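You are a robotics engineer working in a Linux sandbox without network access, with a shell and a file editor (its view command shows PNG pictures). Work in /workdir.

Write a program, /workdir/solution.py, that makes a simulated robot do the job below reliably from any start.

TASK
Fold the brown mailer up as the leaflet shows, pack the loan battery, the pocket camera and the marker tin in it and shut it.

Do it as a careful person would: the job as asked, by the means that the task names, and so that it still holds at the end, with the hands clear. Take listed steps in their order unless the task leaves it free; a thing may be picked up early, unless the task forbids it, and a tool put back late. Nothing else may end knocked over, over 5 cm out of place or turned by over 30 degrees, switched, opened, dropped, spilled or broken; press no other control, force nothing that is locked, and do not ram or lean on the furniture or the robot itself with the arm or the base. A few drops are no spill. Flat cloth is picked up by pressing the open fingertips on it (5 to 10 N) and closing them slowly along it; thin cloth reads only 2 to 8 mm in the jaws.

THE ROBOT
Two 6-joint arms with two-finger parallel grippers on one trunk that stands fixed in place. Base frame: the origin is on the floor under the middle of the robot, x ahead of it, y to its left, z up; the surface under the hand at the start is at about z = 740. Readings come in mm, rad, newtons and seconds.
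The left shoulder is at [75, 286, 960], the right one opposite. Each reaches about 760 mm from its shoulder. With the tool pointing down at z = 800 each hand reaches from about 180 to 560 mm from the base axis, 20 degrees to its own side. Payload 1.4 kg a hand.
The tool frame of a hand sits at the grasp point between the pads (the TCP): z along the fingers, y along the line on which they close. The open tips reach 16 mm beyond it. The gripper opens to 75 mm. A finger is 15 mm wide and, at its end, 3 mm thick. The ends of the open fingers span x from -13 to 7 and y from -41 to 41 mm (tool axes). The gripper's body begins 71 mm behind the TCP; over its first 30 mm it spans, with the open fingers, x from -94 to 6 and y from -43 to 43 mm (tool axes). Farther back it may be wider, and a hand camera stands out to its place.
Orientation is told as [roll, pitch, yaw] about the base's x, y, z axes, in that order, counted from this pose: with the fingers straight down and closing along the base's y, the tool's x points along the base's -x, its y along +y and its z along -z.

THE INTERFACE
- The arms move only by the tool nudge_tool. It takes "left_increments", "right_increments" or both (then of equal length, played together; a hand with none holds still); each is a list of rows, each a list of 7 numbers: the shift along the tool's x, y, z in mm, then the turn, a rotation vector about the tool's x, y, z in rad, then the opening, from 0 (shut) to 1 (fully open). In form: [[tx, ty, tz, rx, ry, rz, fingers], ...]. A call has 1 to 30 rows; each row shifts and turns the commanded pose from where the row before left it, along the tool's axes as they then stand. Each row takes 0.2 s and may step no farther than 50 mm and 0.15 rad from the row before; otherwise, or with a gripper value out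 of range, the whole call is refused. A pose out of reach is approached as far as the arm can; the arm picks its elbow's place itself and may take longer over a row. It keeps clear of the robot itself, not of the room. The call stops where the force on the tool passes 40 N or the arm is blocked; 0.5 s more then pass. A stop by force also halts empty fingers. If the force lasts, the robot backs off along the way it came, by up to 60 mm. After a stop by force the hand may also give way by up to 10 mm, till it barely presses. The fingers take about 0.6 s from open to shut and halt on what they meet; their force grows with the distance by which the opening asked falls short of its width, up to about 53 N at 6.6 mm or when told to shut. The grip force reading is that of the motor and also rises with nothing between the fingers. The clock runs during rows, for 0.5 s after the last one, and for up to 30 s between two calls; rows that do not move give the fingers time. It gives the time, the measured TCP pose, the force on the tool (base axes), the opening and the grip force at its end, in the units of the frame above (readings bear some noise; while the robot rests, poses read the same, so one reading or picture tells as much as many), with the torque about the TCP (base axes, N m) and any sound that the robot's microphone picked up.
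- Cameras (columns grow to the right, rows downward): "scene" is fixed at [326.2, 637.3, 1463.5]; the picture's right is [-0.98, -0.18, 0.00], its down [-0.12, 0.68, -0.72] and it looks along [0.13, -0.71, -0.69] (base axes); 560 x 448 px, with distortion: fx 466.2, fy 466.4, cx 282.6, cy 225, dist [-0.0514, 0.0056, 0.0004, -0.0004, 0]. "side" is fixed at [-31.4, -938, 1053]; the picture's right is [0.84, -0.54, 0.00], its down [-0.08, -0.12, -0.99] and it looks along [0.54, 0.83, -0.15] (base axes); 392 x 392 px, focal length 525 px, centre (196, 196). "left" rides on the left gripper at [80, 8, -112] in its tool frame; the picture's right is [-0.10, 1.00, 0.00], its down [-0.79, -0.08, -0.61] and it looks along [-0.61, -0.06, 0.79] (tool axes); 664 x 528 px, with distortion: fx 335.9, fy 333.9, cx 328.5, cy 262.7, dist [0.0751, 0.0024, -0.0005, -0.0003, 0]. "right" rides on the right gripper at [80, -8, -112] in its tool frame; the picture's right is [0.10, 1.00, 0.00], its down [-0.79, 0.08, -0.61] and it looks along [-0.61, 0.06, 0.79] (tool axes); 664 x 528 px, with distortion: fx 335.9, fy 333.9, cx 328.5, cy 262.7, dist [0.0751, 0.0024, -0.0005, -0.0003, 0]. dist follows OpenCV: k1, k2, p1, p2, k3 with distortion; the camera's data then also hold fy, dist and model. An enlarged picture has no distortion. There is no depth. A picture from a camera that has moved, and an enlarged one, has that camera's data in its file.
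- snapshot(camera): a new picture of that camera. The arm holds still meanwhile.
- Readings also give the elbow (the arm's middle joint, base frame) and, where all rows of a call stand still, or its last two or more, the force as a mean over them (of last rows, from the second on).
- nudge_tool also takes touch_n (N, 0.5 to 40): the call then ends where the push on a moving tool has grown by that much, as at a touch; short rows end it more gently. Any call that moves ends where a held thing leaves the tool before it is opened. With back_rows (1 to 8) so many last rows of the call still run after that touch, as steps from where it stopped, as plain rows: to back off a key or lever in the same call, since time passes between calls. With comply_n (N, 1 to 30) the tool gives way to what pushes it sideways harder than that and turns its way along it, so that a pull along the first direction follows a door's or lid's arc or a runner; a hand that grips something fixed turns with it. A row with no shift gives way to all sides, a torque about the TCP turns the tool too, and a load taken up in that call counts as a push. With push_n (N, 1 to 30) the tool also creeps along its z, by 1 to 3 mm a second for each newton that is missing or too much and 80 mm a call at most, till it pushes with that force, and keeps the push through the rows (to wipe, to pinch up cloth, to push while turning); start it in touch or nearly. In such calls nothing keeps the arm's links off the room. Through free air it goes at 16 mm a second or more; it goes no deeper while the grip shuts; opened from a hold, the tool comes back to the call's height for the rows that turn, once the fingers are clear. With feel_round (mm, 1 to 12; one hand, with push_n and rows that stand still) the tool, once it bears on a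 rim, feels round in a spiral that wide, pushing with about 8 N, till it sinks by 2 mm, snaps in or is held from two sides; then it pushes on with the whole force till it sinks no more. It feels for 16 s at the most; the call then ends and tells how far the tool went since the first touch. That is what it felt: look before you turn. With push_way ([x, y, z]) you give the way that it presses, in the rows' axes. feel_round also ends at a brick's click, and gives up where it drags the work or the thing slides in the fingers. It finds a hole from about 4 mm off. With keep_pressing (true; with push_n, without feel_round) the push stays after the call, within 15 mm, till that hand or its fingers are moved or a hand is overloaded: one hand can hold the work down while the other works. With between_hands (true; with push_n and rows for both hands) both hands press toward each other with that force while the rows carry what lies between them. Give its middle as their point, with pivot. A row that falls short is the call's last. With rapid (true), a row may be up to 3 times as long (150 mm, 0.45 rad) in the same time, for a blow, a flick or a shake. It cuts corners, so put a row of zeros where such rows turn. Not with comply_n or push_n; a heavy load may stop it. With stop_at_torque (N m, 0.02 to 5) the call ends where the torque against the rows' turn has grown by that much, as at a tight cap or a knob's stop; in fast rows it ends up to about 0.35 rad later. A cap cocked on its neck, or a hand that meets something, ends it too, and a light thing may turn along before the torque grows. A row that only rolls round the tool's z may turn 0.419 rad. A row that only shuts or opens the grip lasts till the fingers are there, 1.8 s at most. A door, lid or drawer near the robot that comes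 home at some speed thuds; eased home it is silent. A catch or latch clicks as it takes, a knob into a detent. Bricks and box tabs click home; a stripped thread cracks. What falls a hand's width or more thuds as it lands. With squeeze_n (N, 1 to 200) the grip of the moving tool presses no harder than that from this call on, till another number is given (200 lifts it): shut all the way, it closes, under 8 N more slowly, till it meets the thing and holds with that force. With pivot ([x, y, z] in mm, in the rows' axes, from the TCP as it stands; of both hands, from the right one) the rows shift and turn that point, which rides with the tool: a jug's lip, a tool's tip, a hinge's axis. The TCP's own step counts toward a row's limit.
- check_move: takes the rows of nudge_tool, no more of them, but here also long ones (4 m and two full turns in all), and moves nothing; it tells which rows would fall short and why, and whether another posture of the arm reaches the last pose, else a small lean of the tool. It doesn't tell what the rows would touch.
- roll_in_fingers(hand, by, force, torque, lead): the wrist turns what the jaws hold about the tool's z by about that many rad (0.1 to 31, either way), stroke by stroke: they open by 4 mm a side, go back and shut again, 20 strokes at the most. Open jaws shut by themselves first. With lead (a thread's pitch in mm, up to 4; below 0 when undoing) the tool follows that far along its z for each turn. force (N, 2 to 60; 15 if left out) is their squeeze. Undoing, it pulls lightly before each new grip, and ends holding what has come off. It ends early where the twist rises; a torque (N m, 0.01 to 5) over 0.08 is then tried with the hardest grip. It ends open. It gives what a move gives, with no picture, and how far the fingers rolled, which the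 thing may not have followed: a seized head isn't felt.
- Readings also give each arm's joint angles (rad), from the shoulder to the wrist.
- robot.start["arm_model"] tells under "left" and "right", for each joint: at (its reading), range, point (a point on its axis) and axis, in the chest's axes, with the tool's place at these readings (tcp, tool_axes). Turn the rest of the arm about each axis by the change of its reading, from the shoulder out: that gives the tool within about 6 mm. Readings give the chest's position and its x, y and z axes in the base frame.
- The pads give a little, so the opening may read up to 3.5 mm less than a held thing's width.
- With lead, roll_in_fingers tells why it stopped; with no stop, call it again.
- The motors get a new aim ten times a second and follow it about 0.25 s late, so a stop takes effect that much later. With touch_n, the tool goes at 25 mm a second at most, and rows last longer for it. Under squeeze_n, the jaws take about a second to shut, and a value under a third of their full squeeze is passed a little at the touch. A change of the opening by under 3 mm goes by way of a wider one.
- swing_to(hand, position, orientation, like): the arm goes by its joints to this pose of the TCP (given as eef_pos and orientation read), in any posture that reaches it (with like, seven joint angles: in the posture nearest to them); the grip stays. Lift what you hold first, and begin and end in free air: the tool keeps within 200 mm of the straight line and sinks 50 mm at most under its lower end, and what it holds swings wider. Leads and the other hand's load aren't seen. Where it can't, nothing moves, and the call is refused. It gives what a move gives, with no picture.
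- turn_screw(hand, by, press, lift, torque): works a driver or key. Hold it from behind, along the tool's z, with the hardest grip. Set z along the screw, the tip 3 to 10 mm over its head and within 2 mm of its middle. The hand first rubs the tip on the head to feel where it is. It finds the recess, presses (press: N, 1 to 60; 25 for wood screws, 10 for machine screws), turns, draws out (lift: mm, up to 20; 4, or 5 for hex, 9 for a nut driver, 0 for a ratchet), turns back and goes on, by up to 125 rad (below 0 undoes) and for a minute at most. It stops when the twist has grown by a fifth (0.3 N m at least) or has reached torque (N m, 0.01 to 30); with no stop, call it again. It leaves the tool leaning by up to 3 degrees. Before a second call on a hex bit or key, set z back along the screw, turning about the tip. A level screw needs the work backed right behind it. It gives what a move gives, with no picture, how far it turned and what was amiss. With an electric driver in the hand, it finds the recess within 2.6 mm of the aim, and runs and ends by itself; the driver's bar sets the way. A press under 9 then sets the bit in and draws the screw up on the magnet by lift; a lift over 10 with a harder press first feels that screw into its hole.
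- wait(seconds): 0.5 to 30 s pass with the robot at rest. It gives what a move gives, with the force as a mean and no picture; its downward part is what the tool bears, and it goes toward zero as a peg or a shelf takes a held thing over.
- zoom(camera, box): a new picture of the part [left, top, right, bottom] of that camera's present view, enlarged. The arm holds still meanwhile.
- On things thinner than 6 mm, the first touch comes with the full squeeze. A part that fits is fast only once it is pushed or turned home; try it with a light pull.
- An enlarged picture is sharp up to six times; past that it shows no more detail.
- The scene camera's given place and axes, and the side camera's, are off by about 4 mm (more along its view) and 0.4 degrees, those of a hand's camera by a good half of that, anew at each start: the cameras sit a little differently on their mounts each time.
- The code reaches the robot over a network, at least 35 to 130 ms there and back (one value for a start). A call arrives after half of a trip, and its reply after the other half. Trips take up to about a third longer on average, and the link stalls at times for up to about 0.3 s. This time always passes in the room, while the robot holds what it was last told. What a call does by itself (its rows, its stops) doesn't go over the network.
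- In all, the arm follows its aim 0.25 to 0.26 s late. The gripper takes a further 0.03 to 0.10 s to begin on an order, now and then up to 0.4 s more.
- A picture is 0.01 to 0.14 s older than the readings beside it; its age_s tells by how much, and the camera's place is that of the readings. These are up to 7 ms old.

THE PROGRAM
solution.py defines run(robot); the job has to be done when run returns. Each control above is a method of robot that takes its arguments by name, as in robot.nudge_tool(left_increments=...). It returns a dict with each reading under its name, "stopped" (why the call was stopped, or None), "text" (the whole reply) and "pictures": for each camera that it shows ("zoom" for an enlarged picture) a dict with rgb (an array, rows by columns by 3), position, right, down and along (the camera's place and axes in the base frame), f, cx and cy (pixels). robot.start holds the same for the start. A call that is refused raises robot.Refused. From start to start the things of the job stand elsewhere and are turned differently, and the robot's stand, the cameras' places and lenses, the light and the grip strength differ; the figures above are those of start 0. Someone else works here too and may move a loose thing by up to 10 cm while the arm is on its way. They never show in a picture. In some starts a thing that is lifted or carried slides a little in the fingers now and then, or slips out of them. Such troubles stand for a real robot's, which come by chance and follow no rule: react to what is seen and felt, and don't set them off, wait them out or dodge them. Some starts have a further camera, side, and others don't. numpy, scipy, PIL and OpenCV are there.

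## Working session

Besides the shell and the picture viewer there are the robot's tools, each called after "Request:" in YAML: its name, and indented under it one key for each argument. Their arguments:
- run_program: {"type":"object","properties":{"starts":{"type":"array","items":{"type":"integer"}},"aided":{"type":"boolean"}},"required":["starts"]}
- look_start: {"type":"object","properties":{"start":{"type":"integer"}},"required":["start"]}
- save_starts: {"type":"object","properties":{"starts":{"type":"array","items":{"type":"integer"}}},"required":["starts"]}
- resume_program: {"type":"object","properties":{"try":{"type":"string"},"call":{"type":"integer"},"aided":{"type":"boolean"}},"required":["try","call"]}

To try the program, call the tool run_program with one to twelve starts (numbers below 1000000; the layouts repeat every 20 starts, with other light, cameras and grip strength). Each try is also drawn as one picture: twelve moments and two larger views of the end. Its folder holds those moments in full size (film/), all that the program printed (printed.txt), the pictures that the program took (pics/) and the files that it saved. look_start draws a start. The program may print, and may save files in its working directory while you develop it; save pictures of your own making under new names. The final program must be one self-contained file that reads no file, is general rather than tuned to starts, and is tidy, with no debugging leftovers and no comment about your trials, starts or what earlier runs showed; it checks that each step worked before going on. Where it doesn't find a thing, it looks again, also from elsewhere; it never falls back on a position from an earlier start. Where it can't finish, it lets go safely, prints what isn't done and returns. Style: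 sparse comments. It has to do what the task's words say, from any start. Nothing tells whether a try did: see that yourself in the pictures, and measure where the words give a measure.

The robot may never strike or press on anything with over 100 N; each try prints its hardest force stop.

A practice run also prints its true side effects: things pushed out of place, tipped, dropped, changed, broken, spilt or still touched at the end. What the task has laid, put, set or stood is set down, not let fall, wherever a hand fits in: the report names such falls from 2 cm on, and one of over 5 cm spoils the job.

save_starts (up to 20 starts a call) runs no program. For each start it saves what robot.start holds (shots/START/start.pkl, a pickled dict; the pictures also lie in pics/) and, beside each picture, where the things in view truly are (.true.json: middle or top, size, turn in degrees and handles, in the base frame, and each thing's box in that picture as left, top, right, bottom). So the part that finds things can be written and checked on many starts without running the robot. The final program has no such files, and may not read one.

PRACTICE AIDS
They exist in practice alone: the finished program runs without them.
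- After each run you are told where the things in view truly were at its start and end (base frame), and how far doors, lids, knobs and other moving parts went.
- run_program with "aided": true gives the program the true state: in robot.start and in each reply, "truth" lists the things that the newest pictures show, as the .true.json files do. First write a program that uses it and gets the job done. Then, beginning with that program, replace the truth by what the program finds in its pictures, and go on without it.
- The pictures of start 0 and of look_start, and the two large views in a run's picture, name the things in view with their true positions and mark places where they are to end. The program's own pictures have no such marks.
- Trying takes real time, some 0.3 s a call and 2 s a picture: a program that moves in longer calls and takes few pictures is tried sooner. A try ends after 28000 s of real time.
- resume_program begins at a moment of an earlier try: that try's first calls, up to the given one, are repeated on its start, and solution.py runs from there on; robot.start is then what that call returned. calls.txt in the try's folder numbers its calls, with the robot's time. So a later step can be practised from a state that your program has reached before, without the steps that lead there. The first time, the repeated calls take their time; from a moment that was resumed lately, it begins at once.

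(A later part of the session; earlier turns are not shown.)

```bash
cd /workdir/dev; cat g_bench.py j_shut.py k_job.py
```

```text
# ---------------------------------------------------------------- working at the mailer
# Side s is +1 for the right hand, which works at +u, and -1 for the left. Moves are written for the right hand
# and mirrored for the left. An attitude is (heading, lean, twist) in degrees; heading 0 points along v, 90 along -u.

HAND = {1: 'right', -1: 'left'}


def way(angle):
    return vec(np.cos(np.radians(angle)), np.sin(np.radians(angle)))


def shut_fingers():
    """Points on the outside of the shut fingers, in the tool frame."""
    z = np.r_[15.6, 14, np.arange(12, -58, -2.0)]
    back = np.interp(-z, [-15.6, -12, 10, 40, 58], [-6, -10, -32, -62, -90])
    half = np.interp(-z, [-15.6, -12, 10, 40, 58], [2.4, 3.8, 7.7, 20, 30])
    return np.vstack([np.column_stack([6 + t * (back - 6), s * half, z]) for t in np.linspace(0, 1, 6) for s in (1, -1)])


FINGERS = shut_fingers()
PAD = vec(4, 0, 15.6)
MARK = {1: '+', -1: '-'}


class Bench:
    def __init__(self, rig, place):
        self.rig, self.place, self.home = rig, place, place
        self.angles = dict.fromkeys(NAMES[1:], 0.0)
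        self.locked = []
        self.holds = {}
        self.table = None
        self.things, self.shapes, self.fallen = {}, {}, set()

    def tip(self, s, point, attitude, contact=TIP):
        heading, lean, twist, outward = (*attitude, 0)[:4]
        R = self.place[:3, :3] @ rot([0, s * np.radians(outward), 0]) @ leaning(90 + s * heading, lean, s * twist)
        return pose(R, apply(self.place, np.multiply(point, [s, 1, 1])) - R @ np.multiply(contact, [1, s, 1]))

    def behind(self, s, panel, angles, spot, attitude, force=0.0, fixed='base', face=-1):
        """The pose and push with which the shut fingers bear on a panel's outer face, their tip behind a spot of it."""
        frames = panel_frames(angles)
        F = self.place @ inv(frames[fixed]) @ frames[panel]
        T = self.tip(s, (0, 0, 0), attitude)
        T = shifted(T, apply(F, [s * spot[0], spot[1], CARD / 2]) - apply(T, TIP))
        points = apply(inv(F) @ T, FINGERS)
        depth = (-face * (points[inside(PANELS[panel][3], points), 2] - CARD / 2)).max() + CARD / 2
        return shifted(T, face * depth * F[:3, 2]), -face * force * F[:3, 2]

    def push(self, s, *force):
        return self.place[:3, :3] @ np.multiply(force, [s, 1, 1])

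    def reached(self, s, contact=TIP):
        return apply(inv(self.place) @ self.rig[HAND[s]].pose, np.multiply(contact, [1, s, 1])) * [s, 1, 1]

    def go(self, s, *stops, **pace):
        self.rig.move(HAND[s], *stops, **pace)

    def bring(self, s, T, grip=None, above=30, clear=110):
        """Takes a hand over the top to a pose; it travels at the given height above the table at least."""
        rig, hand = self.rig, HAND[s]
        grip = rig[hand].grip if grip is None else grip
        self.holds.pop(s, None)
        now, over = rig[hand].target, shifted(T, above * UP)
        up, down = raised(now, clear), raised(over, clear)
        path = rig.line(hand, FREE, up)
        if rig[hand].lost:
            rig.play({hand: path})
            rig.settle(hand)
            path = []
        rig.play({hand: path + rig.sweep(hand, down, grip, up) + [(X, grip, FREE) for X in between(down, over, 25)]})
        rig.settle(hand)
        if above:
            rig.move(hand, T, step=12)

    def shift(self, s, *by, **pace):
        self.holds.pop(s, None)
        self.go(s, FREE, shifted(self.rig[HAND[s]].target, self.push(s, *by)), **pace)

    def hold(self, s, spot, attitude, clear=110, grip=0.0, force=15):
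        """Presses the card down with the fingertips."""
        if self.holds.get(s) != spot:
            self.bring(s, self.tip(s, (*spot, CARD + 1.0), attitude, PAD), grip, 15, clear)
            self.holds[s] = spot
        if self.rig[HAND[s]].push[2] != -force:
            self.go(s, -force * UP)
            note('hold', s, self.reached(s, PAD) - [*spot, CARD])

    def pinch(self, s, squeeze=40):
        """Shuts the fingers on card."""
        width = self.rig.grasp(HAND[s], squeeze)
        show(self, 'pinched %.1f' % width)
        if width < 0.5:
            raise Mishap('the fingers missed the card')

    def watch(self, s, attitude=(62, 36, 0), distance=340):
        """Takes a hand out of the way, to where its camera has the mailer in view."""
        arm = self.rig[HAND[s]]
        R = leaning(s * attitude[0], *attitude[1:])
        T = pose(R, np.clip(self.place[:3, 3], (370, -60, 0), (450, 60, TABLE)) + [10, 15 * s, 50]
                 - R @ (distance * unit([-0.36, 0, 1]) + arm.mount[:3, 3]))
        if gap(T, arm.target)[0] > 25:
            self.bring(s, T, 1.0, 0, 130)

    def park(self):
        self.holds = {}
        self.rig.play({hand: self.rig.sweep(hand, parked(hand)) for hand in HANDS})
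        for hand in HANDS:
            self.rig.settle(hand)

    def let_go(self):
        """Draws both hands back along their fingers, opening them a little first if they pinch."""
        self.holds = {}
        for s, hand in HAND.items():
            arm = self.rig[hand]
            if self.reached(s)[2] < 230:
                grip = min(1.0, self.rig.width(hand) / 75 + 0.15) if self.rig.width(hand) > 0.5 else 0.0
                try:
                    self.go(s, FREE, grip, shifted(arm.target @ pose(p=[0, 0, -55]), 15 * UP), step=12)
                except Mishap:
                    pass

    def inspect(self, ranges={}):
        """Measures the mailer anew; creases named in ranges may have come to lie anywhere in them."""
        free = [s for s in HAND if s not in self.holds]
        try:
            for s in sorted(free, key=lambda s: self.reached(s)[0]):
                self.watch(s)
        except Mishap:
            self.let_go()
            self.park()
        views = [self.rig.look('scene', apply(self.place, [0, 30, 40]), 230)] + [self.rig.look(HAND[s]) for s in free]
        ranges = {name: ranges[name] for name in ranges if name not in self.locked}
        self.place, self.angles, errors = track(views, self.place, self.angles, ranges, self.locked)

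    def ensure(self, what, done, act, ranges, tries=3, needed=True):
        """Acts till the measured crease angles say that it is done."""
        for _ in range(tries):
            if done(self.angles):
                return
            note('STEP', what)
            try:
                realign(self)
                act()
            except Mishap as mishap:
                print('While trying to ' + what + ':', mishap)
                self.let_go()
            self.inspect(ranges)
        if needed and not done(self.angles):
            raise Unfinished('could not ' + what)


def between(A, B, step):
    n = int(np.ceil(gap(A, B)[0] / step))
    return [blend(A, B, (i + 1) / n) for i in range(n)]


def heading_to(hand, p):
    return np.degrees(np.arctan2(p[1] - 300 * SIDE[hand], p[0] - 60))


def distance_to(hand, p):
    return np.hypot(p[0] - 60, p[1] - 300 * SIDE[hand])


# ---------------------------------------------------------------- sliding the blank

DRAG_SPOTS = [vec(s * u, v, CARD) for s in (1, -1) for u, v in ((178, 0), (122, 0), (60, -77), (115, -72), (115, 75), (105, 165), (50, 222))]


def on_the_way(start, goal, t):
    """The blank's pose part of the way to a goal, turning about its middle."""
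    a, b = apply(start, BLANK_MIDDLE), apply(goal, BLANK_MIDDLE)
    yaw = yaw_of(start) + t * wrap(yaw_of(goal) - yaw_of(start))
    return planar(*(a + t * (b - a))[:2], yaw) @ pose(p=-BLANK_MIDDLE)


def drag_lean(hand, p):
    return np.interp(distance_to(hand, p), (240, 330, 455, 575), (-12, 0, 0, 38))


def drag_pose(hand, p):
    R = leaning(heading_to(hand, p), drag_lean(hand, p))
    return pose(R, p - R @ PAD)


def drag_room(left, right, edge):
    """How much room two pressing fingertips have to spare, in mm."""
    spare = [left[1] - right[1] - 130, np.linalg.norm(left - right) - 220]
    for hand, p in zip(HANDS, (left, right)):
        ahead, aside = way(heading_to(hand, p))
        camera = p[0] - way(drag_lean(hand, p)) @ (106, 155) * ahead - 24 * abs(aside)
        spare += [p[0] - edge - 25, 575 - distance_to(hand, p), distance_to(hand, p) - 235, p[0] - 235, camera - 172]
    return min(spare)


def outward_room(hand, track):
    """Fingers that lean ever farther while they push outward dig in; so far out they may only come nearer."""
    far = distance_to(hand, np.transpose(track))
    return np.where(far - np.minimum.accumulate(far) > 12, 460 - far, np.inf)


def plan_drag(start, goal, edge):
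    """The two spots that carry the blank farthest toward the goal, and the share of the way."""
    shares, best = np.linspace(0, 1, 21), (0, 0, None)
    tracks = [[apply(on_the_way(start, goal, t), spot) for t in shares] for spot in DRAG_SPOTS]
    for a, left in zip(DRAG_SPOTS, tracks):
        for b, right in zip(DRAG_SPOTS, tracks):
            room = [drag_room(p, q, edge) for p, q in zip(left, right)]
            room = np.minimum.accumulate(np.minimum(room, np.minimum(outward_room('left', left), outward_room('right', right))))
            if room[0] > 0:
                last = (room > 0).sum() - 1
                best = max(best, (shares[last], min(room[last], 40) + np.linalg.norm(a - b) / 5, (a, b)), key=lambda x: x[:2])
    return best[2], best[0]


def drag(bench, goal, edge, press=4.5, friction=0.75):
    """Presses two fingertips on the blank and slides it toward the goal; they slip a little, so they aim beyond it."""
    rig, start = bench.rig, bench.place
    goal = on_the_way(start, goal, 1.08)
    spots, share = plan_drag(start, goal, edge)
    if not share:
        raise Unfinished('the blank cannot be reached with both hands')

    def tracks(count):
        return np.array([[apply(on_the_way(start, goal, t), spot) for t in np.linspace(0, share, count)] for spot in spots])
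    points = tracks(int(np.linalg.norm(np.diff(tracks(41), axis=1), axis=2).sum(1).max() / 14) + 3)
    steps = np.diff(points, axis=1)
    pushes = steps / np.maximum(np.linalg.norm(steps, axis=2), 2)[..., None] * friction * press - press * UP
    first = {hand: drag_pose(hand, p) for hand, p in zip(HANDS, points[:, 0])}
    bench.park()
    rig.play({hand: rig.sweep(hand, shifted(first[hand], 70 * UP), 0.0) for hand in HANDS})
    rig.play({hand: rig.line(hand, shifted(first[hand], 15 * UP), first[hand], -press * UP, step=14) for hand in HANDS})
    try:
        for i in range(0, steps.shape[1], 10):
            rig.play({hand: [(drag_pose(hand, p), 0.0, f) for p, f in zip(P[i + 1:i + 11], F[i:i + 10])]
                      for hand, P, F in zip(HANDS, points, pushes)})
            if max(gap(rig[hand].pose, rig[hand].target)[0] for hand in HANDS) > 25:
                break
    finally:
        ends = np.array([apply(rig[hand].pose, PAD) for hand in HANDS])
        done = np.linalg.norm(points - ends[:, None], axis=2).sum(0).argmin() / steps.shape[1]
        bench.place = on_the_way(start, goal, 0.9 * share * done)
        note('drag', spots, share, done, ends - points[:, -1])
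    lifted = {hand: shifted(drag_pose(hand, vec(*p[:2], TABLE)), 70 * UP) for hand, p in zip(HANDS, ends)}
    rig.play({hand: rig.line(hand, (shifted(lifted[hand], -66 * UP), FREE), lifted[hand]) for hand in HANDS})
    bench.park()


# ---------------------------------------------------------------- shutting

def fold_tuck(bench, s):
    """Pinches the tuck flap by its corner and turns it forward."""
    def at(angle):
        F = bench.place @ panel_frames({**bench.angles, 'lid': bench.angles['lid'] - 0.12 * (angle - start), 'tuck': angle})['tuck']
        R = F[:3, :3] @ tool_axes([-s * 0.94, -0.34, 0], [0, -1, 0])
        return pose(R, apply(F, [s * 62, 220, CARD / 2]) - R @ TIP)
    start = bench.angles['tuck']
    clamp(bench, -s)
    bench.bring(s, at(start) @ pose(p=[0, 0, -45]), 0.7, 0)
    bench.go(s, at(start), step=15)
    bench.pinch(s)
    bench.go(s, *[at(a) for a in np.linspace(start, 90, 10)])
    show(bench, 'tuck over')
    bench.rig.wait(8)
    bench.go(s, *[at(a) for a in range(90, 49, -10)])
    bench.go(s, 0.2, at(50) @ pose(p=[0, 0, -60]))
    bench.angles['tuck'] = 48


def fold_wing(bench, s):
    """The leading finger takes the wing round, the other passes behind the lid, and the jaws press the fold."""
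    rig, hand, name = bench.rig, HAND[s], 'wing' + MARK[s]
    clamp(bench, -s)
    bench.ensure('start a wing', lambda a: a[name] > 22, lambda: bend_wing(bench, s, 70), {name: (-20, 70)})
    lid = panel_frames(bench.angles)['lid']

    def at(angle, radius, off, force=0.0, open_to=None):
        out, up = way(angle)
        point = apply(lid, [87.4 + radius * out + off * up, 143, radius * up - off * out])
        width = 0 if open_to is None else radius * up - off * out + open_to
        return (bench.tip(s, point, (90, 66, 0), (-2, width / 2 + 1.2, 15.6)), width / 75,
                bench.push(s, *(force * lid[:3, :3] @ [-up, 0, out])))
    bench.bring(s, shifted(at(0, 65, 6)[0], bench.push(s, 0, -15, 0)), 0.0, 0, 90)
    bench.go(s, at(0, 60, 8), at(5, 33, 6), step=15)
    bench.go(s, *[at(a, 30, 2, 0.9) for a in (25, 40, 55)], step=7)
    bench.go(s, *[at(a, 29, 2, 1.3, 14) for a in (70, 85, 100, 115, 130)], step=6)
    shut = bench.tip(s, apply(lid, [62, 143, 4]), (90, 66, 0), (-2, 0, 15.6))
    rig.play({hand: rig.line(hand, at(140, 30, 2, 1.0, 9), (shut, 0.1, FREE), step=4) + [(shut, 0.0, FREE)] * 5}, squeeze_n=12)
    show(bench, 'wing shut %.1f' % rig.width(hand))
    bench.go(s, at(130, 30, 2, 0, 10), at(105, 36, 3, 0, 10), at(80, 40, 6, 0, 10), step=8)
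    bench.shift(s, 45, 0, 15)
    bench.angles[name] = 94


def on_tuck(bench, s, lid, tuck, force, drag=0.0):
    angles = {**bench.angles, 'back': 90, 'lid': lid, 'tuck': tuck}
    T, push = bench.behind(s, 'tuck', angles, (12, 229), (45, np.interp(lid + tuck, (60, 170), (20, 56)), 45), force)
    return T, push + drag * (bench.place @ panel_frames(angles)['tuck'])[:3, 1]


def on_lid(bench, s, lid, force, drag=0.0):
    angles = {**bench.angles, 'back': 91, 'lid': lid}
    attitude = (np.interp(lid, (10, 50), (103, 88)), np.interp(lid, (10, 20, 80), (63, 60, 45)), -90)
    T, push = bench.behind(s, 'lid', angles, (10, 186), attitude, force)
    return T, push + drag * (bench.place @ panel_frames(angles)['lid'])[:3, 1]


def shut_lid(bench, s):
    """One hand steers the tuck flap in behind the front wall while the other lowers the lid."""
    rig = bench.rig
    bench.bring(s, on_tuck(bench, s, -4, 35, 0)[0], 0.0, 20, 225)
    bench.go(s, *[on_tuck(bench, s, *k) for k in ((-4, 50, 0.6), (0, 65, 1.6), (6, 76, 2), (14, 82, 2.2), (22, 86, 2.3), (18, 98, 2.6),
                                                  (13, 110, 2.9), (10, 121, 3.1, 0.4), (8, 130, 3.2, 0.7))], step=5)
    bench.angles.update(lid=8, tuck=130)
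    show(bench, 'tuck over')
    bench.bring(-s, shifted(on_lid(bench, -s, 8, 0)[0], bench.push(-s, 0, 22, 3)), 0.0, 25, 180)
    bench.go(-s, on_lid(bench, -s, 8, 0), on_lid(bench, -s, 8, 1), step=8)
    for keys in (((11, 125), (14, 120), (18, 116), (22, 114), (26, 113), (30, 112)), ((34, 112), (38, 112), (42, 112), (46, 112), (50, 112), (55, 111)),
                 ((60, 110), (64, 110), (68, 109), (71, 108), (74, 106))):
        rig.play({HAND[s]: rig.line(HAND[s], *[on_tuck(bench, s, a, t, np.interp(t, (110, 130), (1.8, 3))) for a, t in keys], step=20),
                  HAND[-s]: rig.line(HAND[-s], *[on_lid(bench, -s, a, 1.4, 0.3) for a, _ in keys], step=20)})
        bench.angles.update(lid=keys[-1][0], tuck=keys[-1][1])
        show(bench, 'lid %d' % keys[-1][0])
    bench.shift(s, 20, -30, 25)
    press_lid(bench, -s, 1)


def press_lid(bench, s, rounds):
    """Holds the lid down till its crease has taken a set."""
    bench.go(s, *[on_lid(bench, s, a, f) for a, f in ((80, 2), (86, 3), (90, 6), (91, 8))], step=3)
    bench.angles.update(lid=90, tuck=90)
    show(bench, 'pressed')
    for _ in range(rounds):
        bench.rig.wait(30)
    bench.shift(s, 0, 0, 40, step=6)
    show(bench, 'released')
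    bench.rig.wait(10)


def press_again(bench, s):
    bench.bring(s, on_lid(bench, s, min(bench.angles['lid'], 80) - 4, 0)[0], 0.0, 20, 130)
    press_lid(bench, s, 2)


def shut(bench, s):
    for side in (s, -s):
        name = 'wing' + MARK[side]
        bench.ensure(f'fold the {HAND[side]} wing', lambda a: a[name] > 88, lambda: fold_wing(bench, side), {name: (0, 125)})
        if side == s:
            unclamp(bench, -s)
            bench.inspect()
    bench.ensure('fold the tuck flap', lambda a: a['tuck'] > 35, lambda: fold_tuck(bench, -s), {'lid': (-15, 20), 'tuck': (0, 80)})
    unclamp(bench, s)
    bench.inspect()
    bench.ensure('lower the lid', lambda a: a['lid'] > 60, lambda: shut_lid(bench, -s), {'lid': (0, 95), 'tuck': (30, 120)}, 1)
    bench.ensure('shut the lid', lambda a: a['back'] + a['lid'] > 176, lambda: press_again(bench, s), {'lid': (50, 95)})


# ---------------------------------------------------------------- the job

SLOTS = {'battery': (-1, 50.5, 3), 'camera': (1, 52.5, 4), 'tin': (1, 2, 8)}


def slide_to(bench, goal, zones):
    """Clears the way and drags the mailer to the goal; it turns where it has room to."""
    for attempt in range(8):
        distance, angle = gap(bench.place, goal)
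        if distance < 10 + attempt and angle < 0.05 + 0.008 * attempt:
            return
        stop = goal
        if angle > 0.7:
            middle = apply(goal, BLANK_MIDDLE)
            stop = shifted(goal, [min(0, bench.table.edge + 165 - middle[0]), 0, 0])
        swept = [(on_the_way(bench.place, stop, t), 1, BLANK_ZONES) for t in np.linspace(0, 1, 13)]
        clear_zones(bench, swept, zones)
        try:
            drag(bench, stop, bench.table.edge)
        except Mishap as mishap:
            print('While trying to slide the mailer:', mishap)
            bench.let_go()
        bench.inspect()
    if gap(bench.place, goal)[0] > 25 or gap(bench.place, goal)[1] > 0.15:
        raise Unfinished('could not slide the mailer into place')


def realign(bench):
    """Brings the mailer back to where it is worked on: by a finished wall, or under the fingertips."""
    rig, angles = bench.rig, bench.angles
    u, v, *_, yaw = difference(inv(bench.home) @ bench.place)
    walls = [s for s in HAND if 'outer' + MARK[s] in bench.locked]
    if abs(u) < 30 and abs(v) < 20 and abs(yaw) < 0.14 or 12 < angles['back'] < 55:
        return
    if not walls and max(angles['outer+'], angles['outer-']) > 12:
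        return
    note('realign', round(u), round(v), round(yaw * 57))
    bench.let_go()
    if angles['back'] < 55:
        return slide_to(bench, bench.home, [])
    if walls:
        sides, press = [min(walls, key=lambda s: distance_to(HAND[s], apply(bench.place, [150 * s, 0, 0])))], 0
        bench.watch(-sides[0])
        clamp(bench, sides[0], press=0)
    else:
        sides, press = list(HAND), 5
        for s in sides:
            hold_flap(bench, s, press)
    shares, paths = np.linspace(0, 1.05, int((np.hypot(u, v) + 140 * abs(yaw)) / 9) + 3), {}
    for hand in map(HAND.get, sides):
        poses = [blend(bench.place, bench.home, t) @ inv(bench.place) @ rig[hand].target for t in shares]
        push = max(0.8, 0.65 * press) * unit(poses[-1][:3, 3] - poses[0][:3, 3]) - press * UP
        paths[hand] = [(T, 0.0, push) for T in poses] + [(poses[-1], 0.0, -press * UP)]
    rig.play(paths)
    bench.place = bench.home
    bench.let_go()
    bench.inspect()


def packed(bench, name):
    u, v, _ = np.abs(apply(inv(bench.place) @ bench.things[name], footprint(bench.shapes[name]))).max(0)
    return u < 92 and v < 54


def pack(bench, name):
    """Sets a thing down in its slot, with the hand leaning away from the lid and from the nearer side wall."""
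    locate(bench, name)
    for _ in range(3):
        if not grasps(bench, name, bench.things[name], True):
            move_aside(bench, name, [(bench.place, 1, ((-170, 170, -90, 110),))])
            locate(bench, name)
    if not grasps(bench, name, bench.things[name], True):
        raise Mishap('it cannot be grasped')
    _, s, turn, lean = grasps(bench, name, bench.things[name], True)[0]
    side, u, v = SLOTS[name]
    v -= 9 * way(turn)[0] * (name == 'camera')
    place = bench.place @ planar(side * u, v, np.radians(90 - turn), CARD)
    carry(bench, name, (s, turn, lean), place, True, -4 * side * (u > 20))
    bench.shift(s, 15, -25, 25)


def pack_all(bench):
    for name in THINGS:
        for _ in range(4):
            bench.inspect()
            try:
                pack(bench, name)
                show(bench, 'packed ' + name)
                break
            except Mishap as mishap:
                print('While trying to pack the ' + name + ':', mishap)
                bench.let_go()
            for s in HAND:
                go_round(bench, s)
        else:
            raise Unfinished('could not pack the ' + name)
    bench.inspect()


def set_up(bench):
    """Finds the mat and the things; returns the side that leads in folding, and where to fold the back and the rest."""
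    rig = bench.rig
    views = [rig.look('scene')]
    for hand in HANDS:
        views += [view for x in (380, 600) for *_, view in take_views(rig, hand, vec(x, 240 * SIDE[hand], TABLE), ((340, 0, 0),))]
    table = bench.table = Table(views, bench.place)
    for name in THINGS:
        fits = [(fit, view) for view in views[1:] for fit in [find_thing(bench, view, name)] if fit is not None]
        if fits:
            bench.things[name], _, bench.shapes[name] = max(fits, key=lambda x: x[0][1] - gap(x[0][0], x[1].place)[0] / 1500)[0]
    for name in THINGS:
        if name not in bench.things:
            locate(bench, name)
    y = np.clip(table.middle / 4, -15, 25)
    first, second = (planar(x, y, -np.pi / 2) for x in (np.clip(405, table.edge + 100, table.edge + 150), max(405, table.edge + 72)))
    return 1 if table.middle < -30 else -1, first, second


def prepare(bench):
    s, first, second = set_up(bench)
    note('table', bench.table.edge, bench.table.right, bench.table.left, s, first[:2, 3])
    slide_to(bench, first, [(first, s, BACK_ZONES), (second, s, SIDE_ZONES)])
    clear_zones(bench, [(bench.place, s, BACK_ZONES)], [(second, s, SIDE_ZONES)])
    clear_zones(bench, [(bench.place, s, BACK_ZONES), (bench.place, s, SIDE_ZONES)][:1 + (gap(first, second)[0] < 15)])
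    bench.place = resurvey(bench.rig, bench.place)
    bench.home = first
    anchor(bench)
    bench.inspect()
    return s, second


def fold_and_pack(bench, s, second):
    fold_back(bench, s)
    bench.home = second
    clear_zones(bench, [(second if gap(bench.place, second)[0] > 20 else bench.place, s, SIDE_ZONES)])
    fold_front_and_ears(bench, s)
    fold_sides(bench, s)
    pack_all(bench)
    shut(bench, s)
```

```bash
cd /workdir/dev; cat d_rig.py devtools.py; cat b_model.py
```

```text
# ---------------------------------------------------------------- the two arms

class Unfinished(Exception):
    """The job cannot be finished."""


class Mishap(Exception):
    """A step went wrong; it may be tried again."""


# An arm's errors: joint offsets, tool, base, link lengths, sag under its weight, play in the first joint.
ERROR_SPREAD = np.r_[[0.02, 0.02, 0.02, 0.05, 0.05, 0.05], [1.5] * 3, [0.004] * 3, [5, 5, 3, 0.008, 0.008, 1e-4], [1.5] * 2,
                     [0.001, 0.002, 0.004, 0.004], 0.001]
ERROR_USUAL = np.r_[np.zeros(6), -1, np.zeros(13), [0.0005, 0.002, 0.004, 0.001], -0.0015]
SLACK = np.radians([0.15, 0.32, 0.3, 0.24, 0.22, 0.21])
TIP = vec(0, 0, 15.6)
FREE = np.zeros(3)


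class Arm:
    """One arm's command and its calibration. Poses are true poses in the base frame unless named otherwise."""
    contact = TIP
    lost = False
    trims = 0

    def __init__(self, hand, start):
        self.hand = hand
        self.command = reading_of(start, hand)
        self.mount = inv(self.command) @ View(start['pictures'][hand]).given
        self.error = ERROR_USUAL.copy()
        self.lead = np.zeros(6)
        self.trim = np.zeros(6)
        self.aim = self.q = joints_of(start, hand)
        self.grip = 1.0
        self.push = np.zeros(3)

    def true(self, q, error=None, way=0.0):
        e = self.error if error is None else error
        sag = np.r_[e[24] * way, e[20:24] * (weight_torques(q) - [0, 9, 4, 0, 0, 0])[1:5], 0]
        return chain(self.hand, q + e[:6] + sag, e[12:18], e[18:20])[-1] @ nudged(e[6:12])

    def solve(self, T):
        """Joint readings for a pose, and their margin to the limits."""
        q = inverse(self.hand, T)[0] - self.error[:6]
        for _ in range(3):
            q, margin = inverse(self.hand, T @ inv(self.true(q)) @ forward(self.hand, q))
        return q, margin

    @property
    def way(self):
        return self.lead[0] / SLACK[0]

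    @property
    def pose(self):
        return self.true(self.q, way=self.way)

    @property
    def target(self):
        return self.true(self.aim)

    def row(self, T, grip, push):
        """The nudge row to a pose. Each joint's aim leads by its friction, and by what the push at the tips needs."""
        q = self.solve(T)[0]
        self.lead = np.clip(self.lead + 2 * (q - self.aim), -SLACK, SLACK)
        give = push @ jacobian(self.hand, q, self.contact) / 1000 / STIFFNESS
        command = forward(self.hand, np.clip(q + self.lead + self.trim + give, JOINT_LOW, JOINT_HIGH))
        step = inv(self.command) @ command
        shift, turn = step[:3, 3], rotvec(step[:3, :3])
        share = min(1.0, 49 / (np.linalg.norm(shift) + 1e-9), 0.148 / (np.linalg.norm(turn) + 1e-9))
        self.command = self.command @ pose(rot(share * turn), share * shift)
        self.aim, self.grip, self.push = q, grip, push
        return [float(x) for x in (*(share * shift), *(share * turn), np.clip(grip, 0, 1))]


class Rig:
    def __init__(self, robot):
        self.robot = robot
        self.reply = robot.start
        self.arms = {hand: Arm(hand, robot.start) for hand in HANDS}
        self.gains = {}
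        self.sightings, self.places = [], []
        self.clicks, self.dropped = 0, None
        self.scene = View(robot.start['pictures']['scene']).given
        self.scene_error = np.eye(4)

    def __getitem__(self, hand):
        return self.arms[hand]

    def read(self, reply):
        self.reply = reply
        self.clicks += 'click' in str(reply.get('heard'))
        for hand, arm in self.arms.items():
            arm.q = (joints_of(reply, hand) + inverse(hand, reading_of(reply, hand))[0]) / 2

    def play(self, paths, **options):
        """Runs lists of (pose, opening, push), one a row."""
        count = max(len(path) for path in paths.values())
        for first in range(0, count, 30):
            rows = {hand + '_increments': [self[hand].row(*path[min(i, len(path) - 1)])
                                           for i in range(first, min(count, first + 30))]
                    for hand, path in paths.items()}
            self.read(self.robot.nudge_tool(**rows, **options))
            for hand, arm in self.arms.items():
                arm.lost |= hand + ' hand out of reach' in self.reply['text']
            if self.reply['stopped']:
                return self.carry_on(paths, first)

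    def carry_on(self, paths, first):
        """A stop makes both arms' commands their measured poses. Where only a grip was lost, the rest is played all the same."""
        why = self.reply['stopped']
        for hand, arm in self.arms.items():
            arm.command, arm.lost = reading_of(self.reply, hand), True
        if 'left the tool' not in why:
            for arm in self.arms.values():
                arm.aim, arm.lead, arm.push = arm.q, np.zeros(6), FREE
            raise Mishap(why)
        note('LEFT', why[:40])
        self.dropped = self['left' if 'left hand' in why else 'right'].pose
        done = first + int(re.search(r'\d+', why).group())
        rest = {hand: paths.get(hand, [(arm.target, arm.grip, arm.push)]) for hand, arm in self.arms.items()}
        self.play({hand: path[done:] or path[-1:] for hand, path in rest.items()})

    def wait(self, seconds):
        self.read(self.robot.wait(seconds=seconds))

    def settle(self, hand):
        """In free air: brings the arm to where it was sent, and trims its command by what the readings show."""
        arm = self[hand]
        for attempt in range(6):
            goal = arm.target
            distance = gap(goal, arm.pose)[0]
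            loaded = arm.grip == 0 and self.width(hand) > 10
            if not arm.lost and distance < (12 if loaded else 6):
                if not loaded:
                    arm.trim = arm.trim + (arm.aim - arm.q) * max(0.15, 1 / (arm.trims + 2))
                    arm.trims += 1
                return
            note('settle', hand, arm.lost, round(distance, 1))
            if attempt % 3 == 2 or arm.lost and attempt:
                arm.command = forward(hand, arm.q + arm.lead + arm.trim)
                arm.aim, arm.lost, arm.trims = arm.q, False, 0
                self.move(hand, goal)
            self.wait(0.8)
        if gap(arm.target, arm.pose)[0] > 15:
            raise Mishap('the arm does not get there')

    def line(self, hand, *stops, step=25, turn=0.11):
        """Straight legs through the stops. A stop is a pose, an opening, a push, or a tuple of those."""
        arm = self[hand]
        now, path = [arm.grip, arm.push, arm.target], []
        for stop in stops:
            new = list(now)
            for part in stop if isinstance(stop, tuple) else (stop,):
                new[np.ndim(part)] = part
            distance, angle = gap(now[2], new[2])
            n = int(np.ceil(max(distance / step, angle / turn, abs(new[0] - now[0]) * 3, np.linalg.norm(new[1] - now[1]) / 4, 0.5)))
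            path += [(blend(now[2], new[2], t), now[0] + (new[0] - now[0]) * t, now[1] + (new[1] - now[1]) * t)
                     for t in np.arange(1, n + 1) / n]
            now = new
        return path

    def sweep(self, hand, goal, grip=None, start=None):
        """A path that is straight in the joint angles."""
        arm = self[hand]
        a, b = arm.aim if start is None else arm.solve(start)[0], arm.solve(goal)[0]
        fine = [arm.true(q) for q in np.linspace(a, b, 9)]
        steps = np.array([gap(A, B) for A, B in zip(fine, fine[1:])])
        n = int(np.ceil(max(8 * (steps / [38, 0.125]).max(), abs(b - a).max() / 0.16, 0.5)))
        low = min(fine[0][2, 3], fine[-1][2, 3]) - TABLE
        return [(raised(arm.true(q), low), arm.grip if grip is None else grip, FREE) for q in np.linspace(a, b, n + 1)[1:]]

    def move(self, hand, *stops, **pace):
        self.play({hand: self.line(hand, *stops, **pace)})

    def force(self, hand):
        return np.array(self.reply[hand + '_contact_force'], float)

    def width(self, hand):
        return self.reply[hand + '_grip_width']

    def grasp(self, hand, squeeze):
        """Shuts the fingers where they are; returns the width of what they hold."""
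        self.play({hand: [(self[hand].target, 0.0, FREE)] * 6}, squeeze_n=squeeze)
        return self.width(hand)

    def look(self, camera, spot=None, radius=None):
        """A picture of a camera; of the scene camera also one that is enlarged round a spot."""
        if spot is None:
            picture = self.robot.snapshot(camera=camera)['pictures'][camera]
        else:
            whole = View(self.robot.start['pictures'][camera], self.scene_error @ self.scene)
            size = vec(*whole.rgb.shape[1::-1]) - 1
            half = size * min(0.5, radius * whole.focal[0] / np.linalg.norm(spot - whole.place[:3, 3]) / size[1])
            middle = np.clip(whole.project(spot), half, size - half)
            picture = self.robot.zoom(camera=camera, box=np.r_[middle - half, middle + half].tolist())['pictures']['zoom']
        if camera not in self.gains:
            self.gains[camera] = colour_gains(View(picture))
        view = View(picture, None, self.gains[camera])
        view.place = self[camera].pose @ self[camera].mount if camera in HANDS else self.scene_error @ view.given
        return view

    def calibrate(self, blank):
        """Fits the arms' errors and the blank's places to all sightings; returns its newest place."""
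        n, places = len(ERROR_SPREAD), self.places + [blank]
        noise = np.diag(np.r_[np.full(3, 0.4), np.full(3, 0.0015)] ** 2)

        def place(index, y):
            return places[index] @ planar(*(y * [8, 8, 0.016]), 0)

        def miss(sighting, y):
            hand, q, way, index, seen, _ = sighting
            camera = self[hand].true(q, ERROR_USUAL + y[:n] * ERROR_SPREAD, way) @ self[hand].mount
            return difference(inv(camera) @ place(index, y[n:]) @ inv(seen))
        x = np.r_[np.concatenate([(self[hand].error - ERROR_USUAL) / ERROR_SPREAD for hand in HANDS]), np.zeros(3 * len(places))]
        for turn in range(5):
            normal, slope, sizes = np.eye(len(x)), x.copy(), []
            for sighting in self.sightings:
                own = np.r_[HANDS.index(sighting[0]) * n + np.arange(n), 2 * n + 3 * sighting[3] + np.arange(3)]
                r = miss(sighting, x[own])
                J = np.column_stack([miss(sighting, x[own] + d) - r for d in 0.01 * np.eye(n + 3)]) / 0.01
                weight = np.linalg.inv(sighting[5] + noise)
                sizes.append(np.sqrt(r @ weight @ r / 6))
                weight /= 1 + (sizes[-1] / 3) ** 2 if turn > 1 else 1
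                normal[np.ix_(own, own)] += J.T @ weight @ J
                slope[own] += J.T @ weight @ r
            x -= np.linalg.solve(normal, slope)
        for hand, y in zip(HANDS, x[:2 * n].reshape(2, n)):
            self[hand].error = ERROR_USUAL + y * ERROR_SPREAD
        note('misfit', len(sizes), np.sort(sizes))
        self.places = [place(i, y) for i, y in enumerate(x[2 * n:].reshape(-1, 3))]
        return self.places[-1]


def raised(T, height):
    return shifted(T, max(0, TABLE + height - T[2, 3]) * UP)


def tool_axes(z, x):
    z = unit(z)
    x = unit(np.asarray(x, float) - z * np.dot(x, z))
    return np.column_stack([x, np.cross(z, x), z])


def leaning(heading, lean, twist=0.0):
    """Tool axes, in degrees: the fingers lean toward a heading; untwisted, the camera trails that heading."""
    return rot([0, 0, np.radians(heading)]) @ rot([0, -np.radians(lean), 0]) @ rot([0, 0, np.radians(twist)]) @ DOWN_AXES


def parked(hand):
    return pose(leaning(0, 0), [290, 330 * SIDE[hand], 960])
import pickle, time, os, copy, glob
np.set_printoptions(precision=1,suppress=True,linewidth=200)
DRY=False; SHOW=True; HELP=False
_print=print
def print(*a,**k):
    if '/runs/' not in os.getcwd(): return _print(*a,**k)
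    with open('notes.txt','a') as o: _print(*a,file=o)
    if str(a[0]).startswith(('END','FAILED')): _print(*a)
class Spy:
    """dev wrapper: counts calls, logs pictures and replies"""
    def __init__(s,robot,n=0):
        s.r=robot; s.start=robot.start; s.Refused=robot.Refused; s.n=n; s.tag=''; s.truth={}; s.note(robot.start); s.k=0; s.t=0
    def note(s,r):
        for t in r.get('truth') or []: s.truth[t['name']]=dict(t,n=s.n)
    def __getattr__(s,k):
        def f(**a):
            r=getattr(s.r,k)(**a); s.n+=1; s.note(r); s.t=r.get('time',s.t)
            with open('calls.pk','ab') as o: pickle.dump((s.n,k,a,{x:y for x,y in r.items() if x not in('pictures','truth')}),o)
            for c,p in r.get('pictures',{}).items():
                p=dict(p,rgb=cv2.imencode('.jpg',p['rgb'],[cv2.IMWRITE_JPEG_QUALITY,97,cv2.IMWRITE_JPEG_SAMPLING_FACTOR,cv2.IMWRITE_JPEG_SAMPLING_FACTOR_444])[1])
                with open('log.pk','ab') as o: pickle.dump(dict(cam=a.get('camera',c),pic=p,tag=f'{s.n} {s.tag}',truth=r.get('truth'),n=s.n),o)
                s.k+=1
            if r.get('heard'): print('   HEARD',s.n,r['heard'])
            for l in r.get('text','').split('\n'):
                if 'out of reach' in l: print('   SHORT',s.n,l[:200])
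            return r
        return f
SPY=[None]
def note(*a):
    if not DRY: print('  ',SPY[0].n if SPY[0] else '',*a)
_look=Rig.look
def look(self,*a):
    v=_look(self,*a); v.n=self.robot.n; v.camera=a[0]
    with open('views.pk','ab') as o: pickle.dump((v.n,v.place,self.gains[a[0]]),o)
    return v
Rig.look=look
def freeze(o):
    if type(o).__name__ in ('Arm','Table'): return ('@',type(o).__name__,freeze(o.__dict__))
    if type(o).__name__ in ('Rig','Spy'): return ('@@',)
    if isinstance(o,dict): return {k:freeze(v) for k,v in o.items() if k!='pictures'}
    if isinstance(o,(list,tuple)): return type(o)(freeze(v) for v in o)
    return o
def thaw(o,rig):
    if isinstance(o,tuple) and len(o) and isinstance(o[0],str) and o[0]=='@':
        c=globals()[o[1]]; x=c.__new__(c); x.__dict__.update(thaw(o[2],rig)); return x
    if isinstance(o,tuple) and len(o) and isinstance(o[0],str) and o[0]=='@@': return rig
    if isinstance(o,dict): return {k:thaw(v,rig) for k,v in o.items()}
    if isinstance(o,(list,tuple)): return type(o)(thaw(v,rig) for v in o)
    return o
def rundir(r):
    r=str(r).split('s'); return sorted(glob.glob(f'/workdir/runs/{int(r[0]):03d}_start'+(r[1] if r[1:] else '*')))[0]
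def save(b,name=''):
    if DRY: return
    rig=b.rig; pickle.dump((rig.robot.n,freeze(rig.__dict__),freeze({k:v for k,v in b.__dict__.items() if k!='rig'}),rig.robot.truth),open(f'ck_{rig.robot.n}.pkl','wb'))
    if name: print('CK',name,rig.robot.n,'t',rig.reply['time'])
def resume(robot,run,call):
    n,d,more,*truth=pickle.load(open(f'{rundir(run)}/ck_{call}.pkl','rb')); rig=Rig.__new__(Rig); rig.__dict__.update(thaw(d,rig)); rig.robot=SPY[0]=Spy(robot,n)
    if truth: rig.robot.truth=truth[0]
    b=Bench(rig,None); b.__dict__.update(thaw(more,rig)); return b
TN={'base':'','front':'front wall','back':'back wall','lid':'lid','tuck':'tuck flap'}
for _m,_s in(('+','right'),('-','left')):
    for _a,_b in (('front ear','front ear'),('back ear','back ear'),('outer','outer wall'),('top','wall top'),('inner','inner wall'),('wing','lid wing')): TN[_a+_m]=_s+' '+_b
TITEM={'battery':'loan battery','camera':'pocket camera','tin':'marker tin'}
def tangles(spy,age=10**6):
    return {k:spy.truth['brown mailer '+n]['now'] for k,n in TN.items() if n and 'brown mailer '+n in spy.truth and spy.truth['brown mailer '+n]['n']>=spy.n-age}
def tplace(spy,name='brown mailer'):
    t=spy.truth[name]; return planar(*t['centre'][:2],np.radians(t['yaw']))
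def short(k): return k.replace('front ear','fe').replace('back ear','be').replace('outer','o').replace('inner','i').replace('top','t').replace('wing','w').replace('front','F').replace('back','B')
LAST={}
def changed(a):
    s=' '.join(f'{short(k)}={v:.0f}' for k,v in a.items() if abs(v-LAST.get(k,0))>1.5)
    LAST.update({k:v for k,v in a.items() if abs(v-LAST.get(k,0))>1.5}); return s
def show(b,tag,cam='scene'):
    if DRY or not SHOW: return
    rig=b.rig; spy=rig.robot; spy.tag=str(tag)
    if cam=='scene': rig.look('scene',apply(b.place,[0,30,40]),230)
    else: rig.look(cam)
    spy.tag=''; t=spy.truth.get('brown mailer'); pos=''
    if t and t['n']==spy.n and hasattr(b,'off'):
        d=difference(inv(b.place)@b.off@tplace(spy)); pos=f"| {d[0]:.0f},{d[1]:.0f},{np.degrees(d[5]):.0f} tilt {t['tilt']}"
    print(f"   {spy.n} {tag}: ",changed(tangles(spy,0)),pos)
_track=track
def track(views,place,angles,ranges,locked):
    spy=SPY[0]; t0=time.process_time(); p,a,e=_track(views,place,angles,ranges,locked); b=BENCH[0]
    with open('tracks.pk','ab') as o: pickle.dump(dict(ns=[v.n for v in views],place=place,angles=angles,ranges=ranges,locked=list(locked),off=getattr(b,'off',None),truth=dict(spy.truth)),o)
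    if 'brown mailer' not in spy.truth or not hasattr(b,'off'):
        print(f'  {spy.n} SEE',changed(a),np.r_[p[:2,3],np.degrees(yaw_of(p))]); return p,a,e
    T=b.off@tplace(spy); d=difference(inv(T)@p); ta=tangles(spy,len(views)); m=difference(inv(place)@T)
    def merged(x): return {k:(v+x.get('inner'+k[3:],0) if k[:3]=='top' else v) for k,v in x.items() if k[:5]!='inner' and k not in locked}
    err={k:merged(a)[k]-v for k,v in merged({k:v for k,v in tangles(spy).items()}).items() if k in ta}
    bad=np.hypot(*d[:2])>4 or abs(d[5])>.035 or any(abs(x)>7 for x in err.values())
    print(f'  {spy.n} SEE',changed(ta),f'| moved {m[0]:.0f},{m[1]:.0f},{np.degrees(m[5]):.0f} | err {d[0]:.1f},{d[1]:.1f},{np.degrees(d[5]):.1f}',' '.join(f'{short(k)}:{x:+.0f}' for k,x in err.items() if abs(x)>2.5),f'{time.process_time()-t0:.1f}s t={spy.t:.0f}','TRACKBAD' if bad else '')
    if bad and HELP: return T,{**a,**{k:v for k,v in ta.items() if k not in locked}},e
    return p,a,e
BENCH=[None]
_init=Bench.__init__
def init(self,*a): _init(self,*a); BENCH[0]=self
Bench.__init__=init
_inspect=Bench.inspect
def inspect(self,*a,**k):
    if DRY:
        for s in HAND:
            if s not in self.holds: self.watch(s)
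        return
    _inspect(self,*a,**k); save(self)
Bench.inspect=inspect
def anchor(b):
    if 'brown mailer' in SPY[0].truth: b.off=b.place@inv(tplace(SPY[0])); note('off',difference(b.off)*[1,1,1,57,57,57])
def fresh(robot):
    SPY[0]=Spy(robot); return SPY[0]

def tthing(name):
    spy=SPY[0]; b=BENCH[0]
    if TITEM[name] not in spy.truth: return None
    T=tplace(spy,TITEM[name])@(planar(0,0,-np.pi/2,0)@pose(p=[-9,0,0]) if name=='camera' else np.eye(4))
    return getattr(b,'off',np.eye(4))@T
_find=find_thing
def find_thing(b,view,name,*a):
    f=_find(b,view,name,*a); T=tthing(name); spy=SPY[0]
    if T is None:
        if f is not None: print('  ',view.n,'FOUND',name,f[0][:2,3],round(f[1],2))
        return f
    uv=view.project(T[:3,3]); inview=(uv>25).all() and (uv<np.array(view.rgb.shape[1::-1])-25).all()
    if f is None:
        if inview: print('  ',view.n,'MISSED',name,view.camera,uv)
    else:
        d=difference(inv(T)@f[0]); a=np.degrees(d[5]); a={'tin':0,'battery':(a+90)%180-90,'camera':a}[name]
        print('  ',view.n,'FOUND',name,view.camera,d[:2],round(a),round(f[1],2),f[2] if f[2]!=THINGS[name][0] else '','ITEMBAD' if np.hypot(*d[:2])>6 or abs(a)>8 else '')
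    return f
def guarded(f):
    import traceback
    try: f()
    except (Unfinished,Mishap) as e: print('FAILED',str(e)[:80],'<'.join(x.name for x in traceback.extract_tb(e.__traceback__)[::-1][:5]))
    print('END t',SPY[0].t,'calls',SPY[0].n,'cpu',round(time.process_time()))


# ---------------------------------------------------------------- the mailer
# Mailer frame: origin on the table under the middle of the base, u along the front wall, v toward the lid.
# A panel on the +u side is named with '+', its mirror image with '-'.

CARD = 1.6


def symmetric(half):
    return half + [(-u, v) for u, v in half[::-1]]


def make_panels():
    ear = [(93.4, 53.2), (136, 53.2), (140.5, 58), (140.5, 85), (116, 99.5), (93.4, 101)]
    middle = {
        'base': (None, (0, 51), (-1, 0), symmetric([(95.7, -51), (95.7, 51)])),
        'front': ('base', (0, -51), (-1, 0), symmetric([(5, -93), (9, -96.5), (10.5, -102.7), (93.4, -102.7), (93.4, -51)])),
        'back': ('base', (0, 51), (1, 0), symmetric([(93.4, 51), (93.4, 102.8)])),
        'lid': ('back', (0, 102.8), (1, 0), symmetric([(87.4, 102.8), (87.4, 202.2)])),
        'tuck': ('lid', (0, 202.2), (1, 0), symmetric([(83.3, 202.2), (83.3, 231), (81, 239), (74, 246.5), (65, 248.9)]))}
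    sides = {
        'front ear': ('front', 93.4, [(u, -v) for u, v in ear[::-1]]),
        'back ear': ('back', 93.4, ear),
        'outer': ('base', 95.7, [(95.7, -51.6), (147.7, -51.6), (147.7, 51.6), (95.7, 51.6)]),
        'top': ('outer', 147.7, [(147.7, -48.7), (152.6, -48.5), (152.6, 48.5), (147.7, 48.7)]),
        'inner': ('top', 152.6, [(152.6, -48.5), (203.3, -45.4), (203.3, 45.4), (152.6, 48.5)]),
        'wing': ('lid', 87.4, [(87.4, 104), (96, 106), (107, 113), (116, 123), (124, 134), (131.4, 147), (131.4, 182),
                               (87.4, 197.6)])}
    panels = {name: (parent, vec(*at, CARD / 2), vec(*axis, 0), np.array(outline, float))
              for name, (parent, at, axis, outline) in middle.items()}
    for s, mark in ((1, '+'), (-1, '-')):
        for name, (parent, u, outline) in sides.items():
            panels[name + mark] = (parent + mark if parent in sides else parent, vec(s * u, 0, CARD / 2), vec(0, -s, 0),
                                   (np.array(outline, float) * [s, 1])[::s])
    return panels


PANELS = make_panels()


def panel_frames(angles):
    """Where each panel lies in the mailer frame, given the crease angles in degrees."""
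    frames = {}
    for name, (parent, at, axis, _) in PANELS.items():
        frames[name] = frames.get(parent, np.eye(4)) @ about(at, axis * np.radians(angles.get(name, 0)))
    return frames


def edge_samples(outline, step):
    points, normals = [], []
    for a, b in zip(outline, np.roll(outline, -1, 0)):
        length = np.linalg.norm(b - a)
        if length > 8:
            d = (b - a) / length
            n = max(1, int((length - 5) / step))
            for t in 2.5 + (np.arange(n) + 0.5) / n * (length - 5):
                points.append([*(a + d * t), 0])
                normals.append([d[1], -d[0], 0])
    return np.array(points), np.array(normals)


def inside(outline, p):
    a, b = outline[:, None], np.roll(outline, -1, 0)[:, None]
    rise = b[..., 1] - a[..., 1]
    cross = a[..., 0] + (p[:, 1] - a[..., 1]) * (b[..., 0] - a[..., 0]) / np.where(rise == 0, 1e-9, rise)
    return (((a[..., 1] > p[:, 1]) != (b[..., 1] > p[:, 1])) & (p[:, 0] < cross)).sum(0) % 2 == 1


def blank_rim():
    parts = [edge_samples(panel[3], 5) for panel in PANELS.values()]
    points, normals = (np.vstack(x) for x in zip(*parts))
    free = ~np.any([inside(panel[3], points + k * normals) for panel in PANELS.values() for k in (1, 6)], 0)
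    return points[free] + [0, 0, CARD], normals[free]


RIM, RIM_NORMALS = blank_rim()
```

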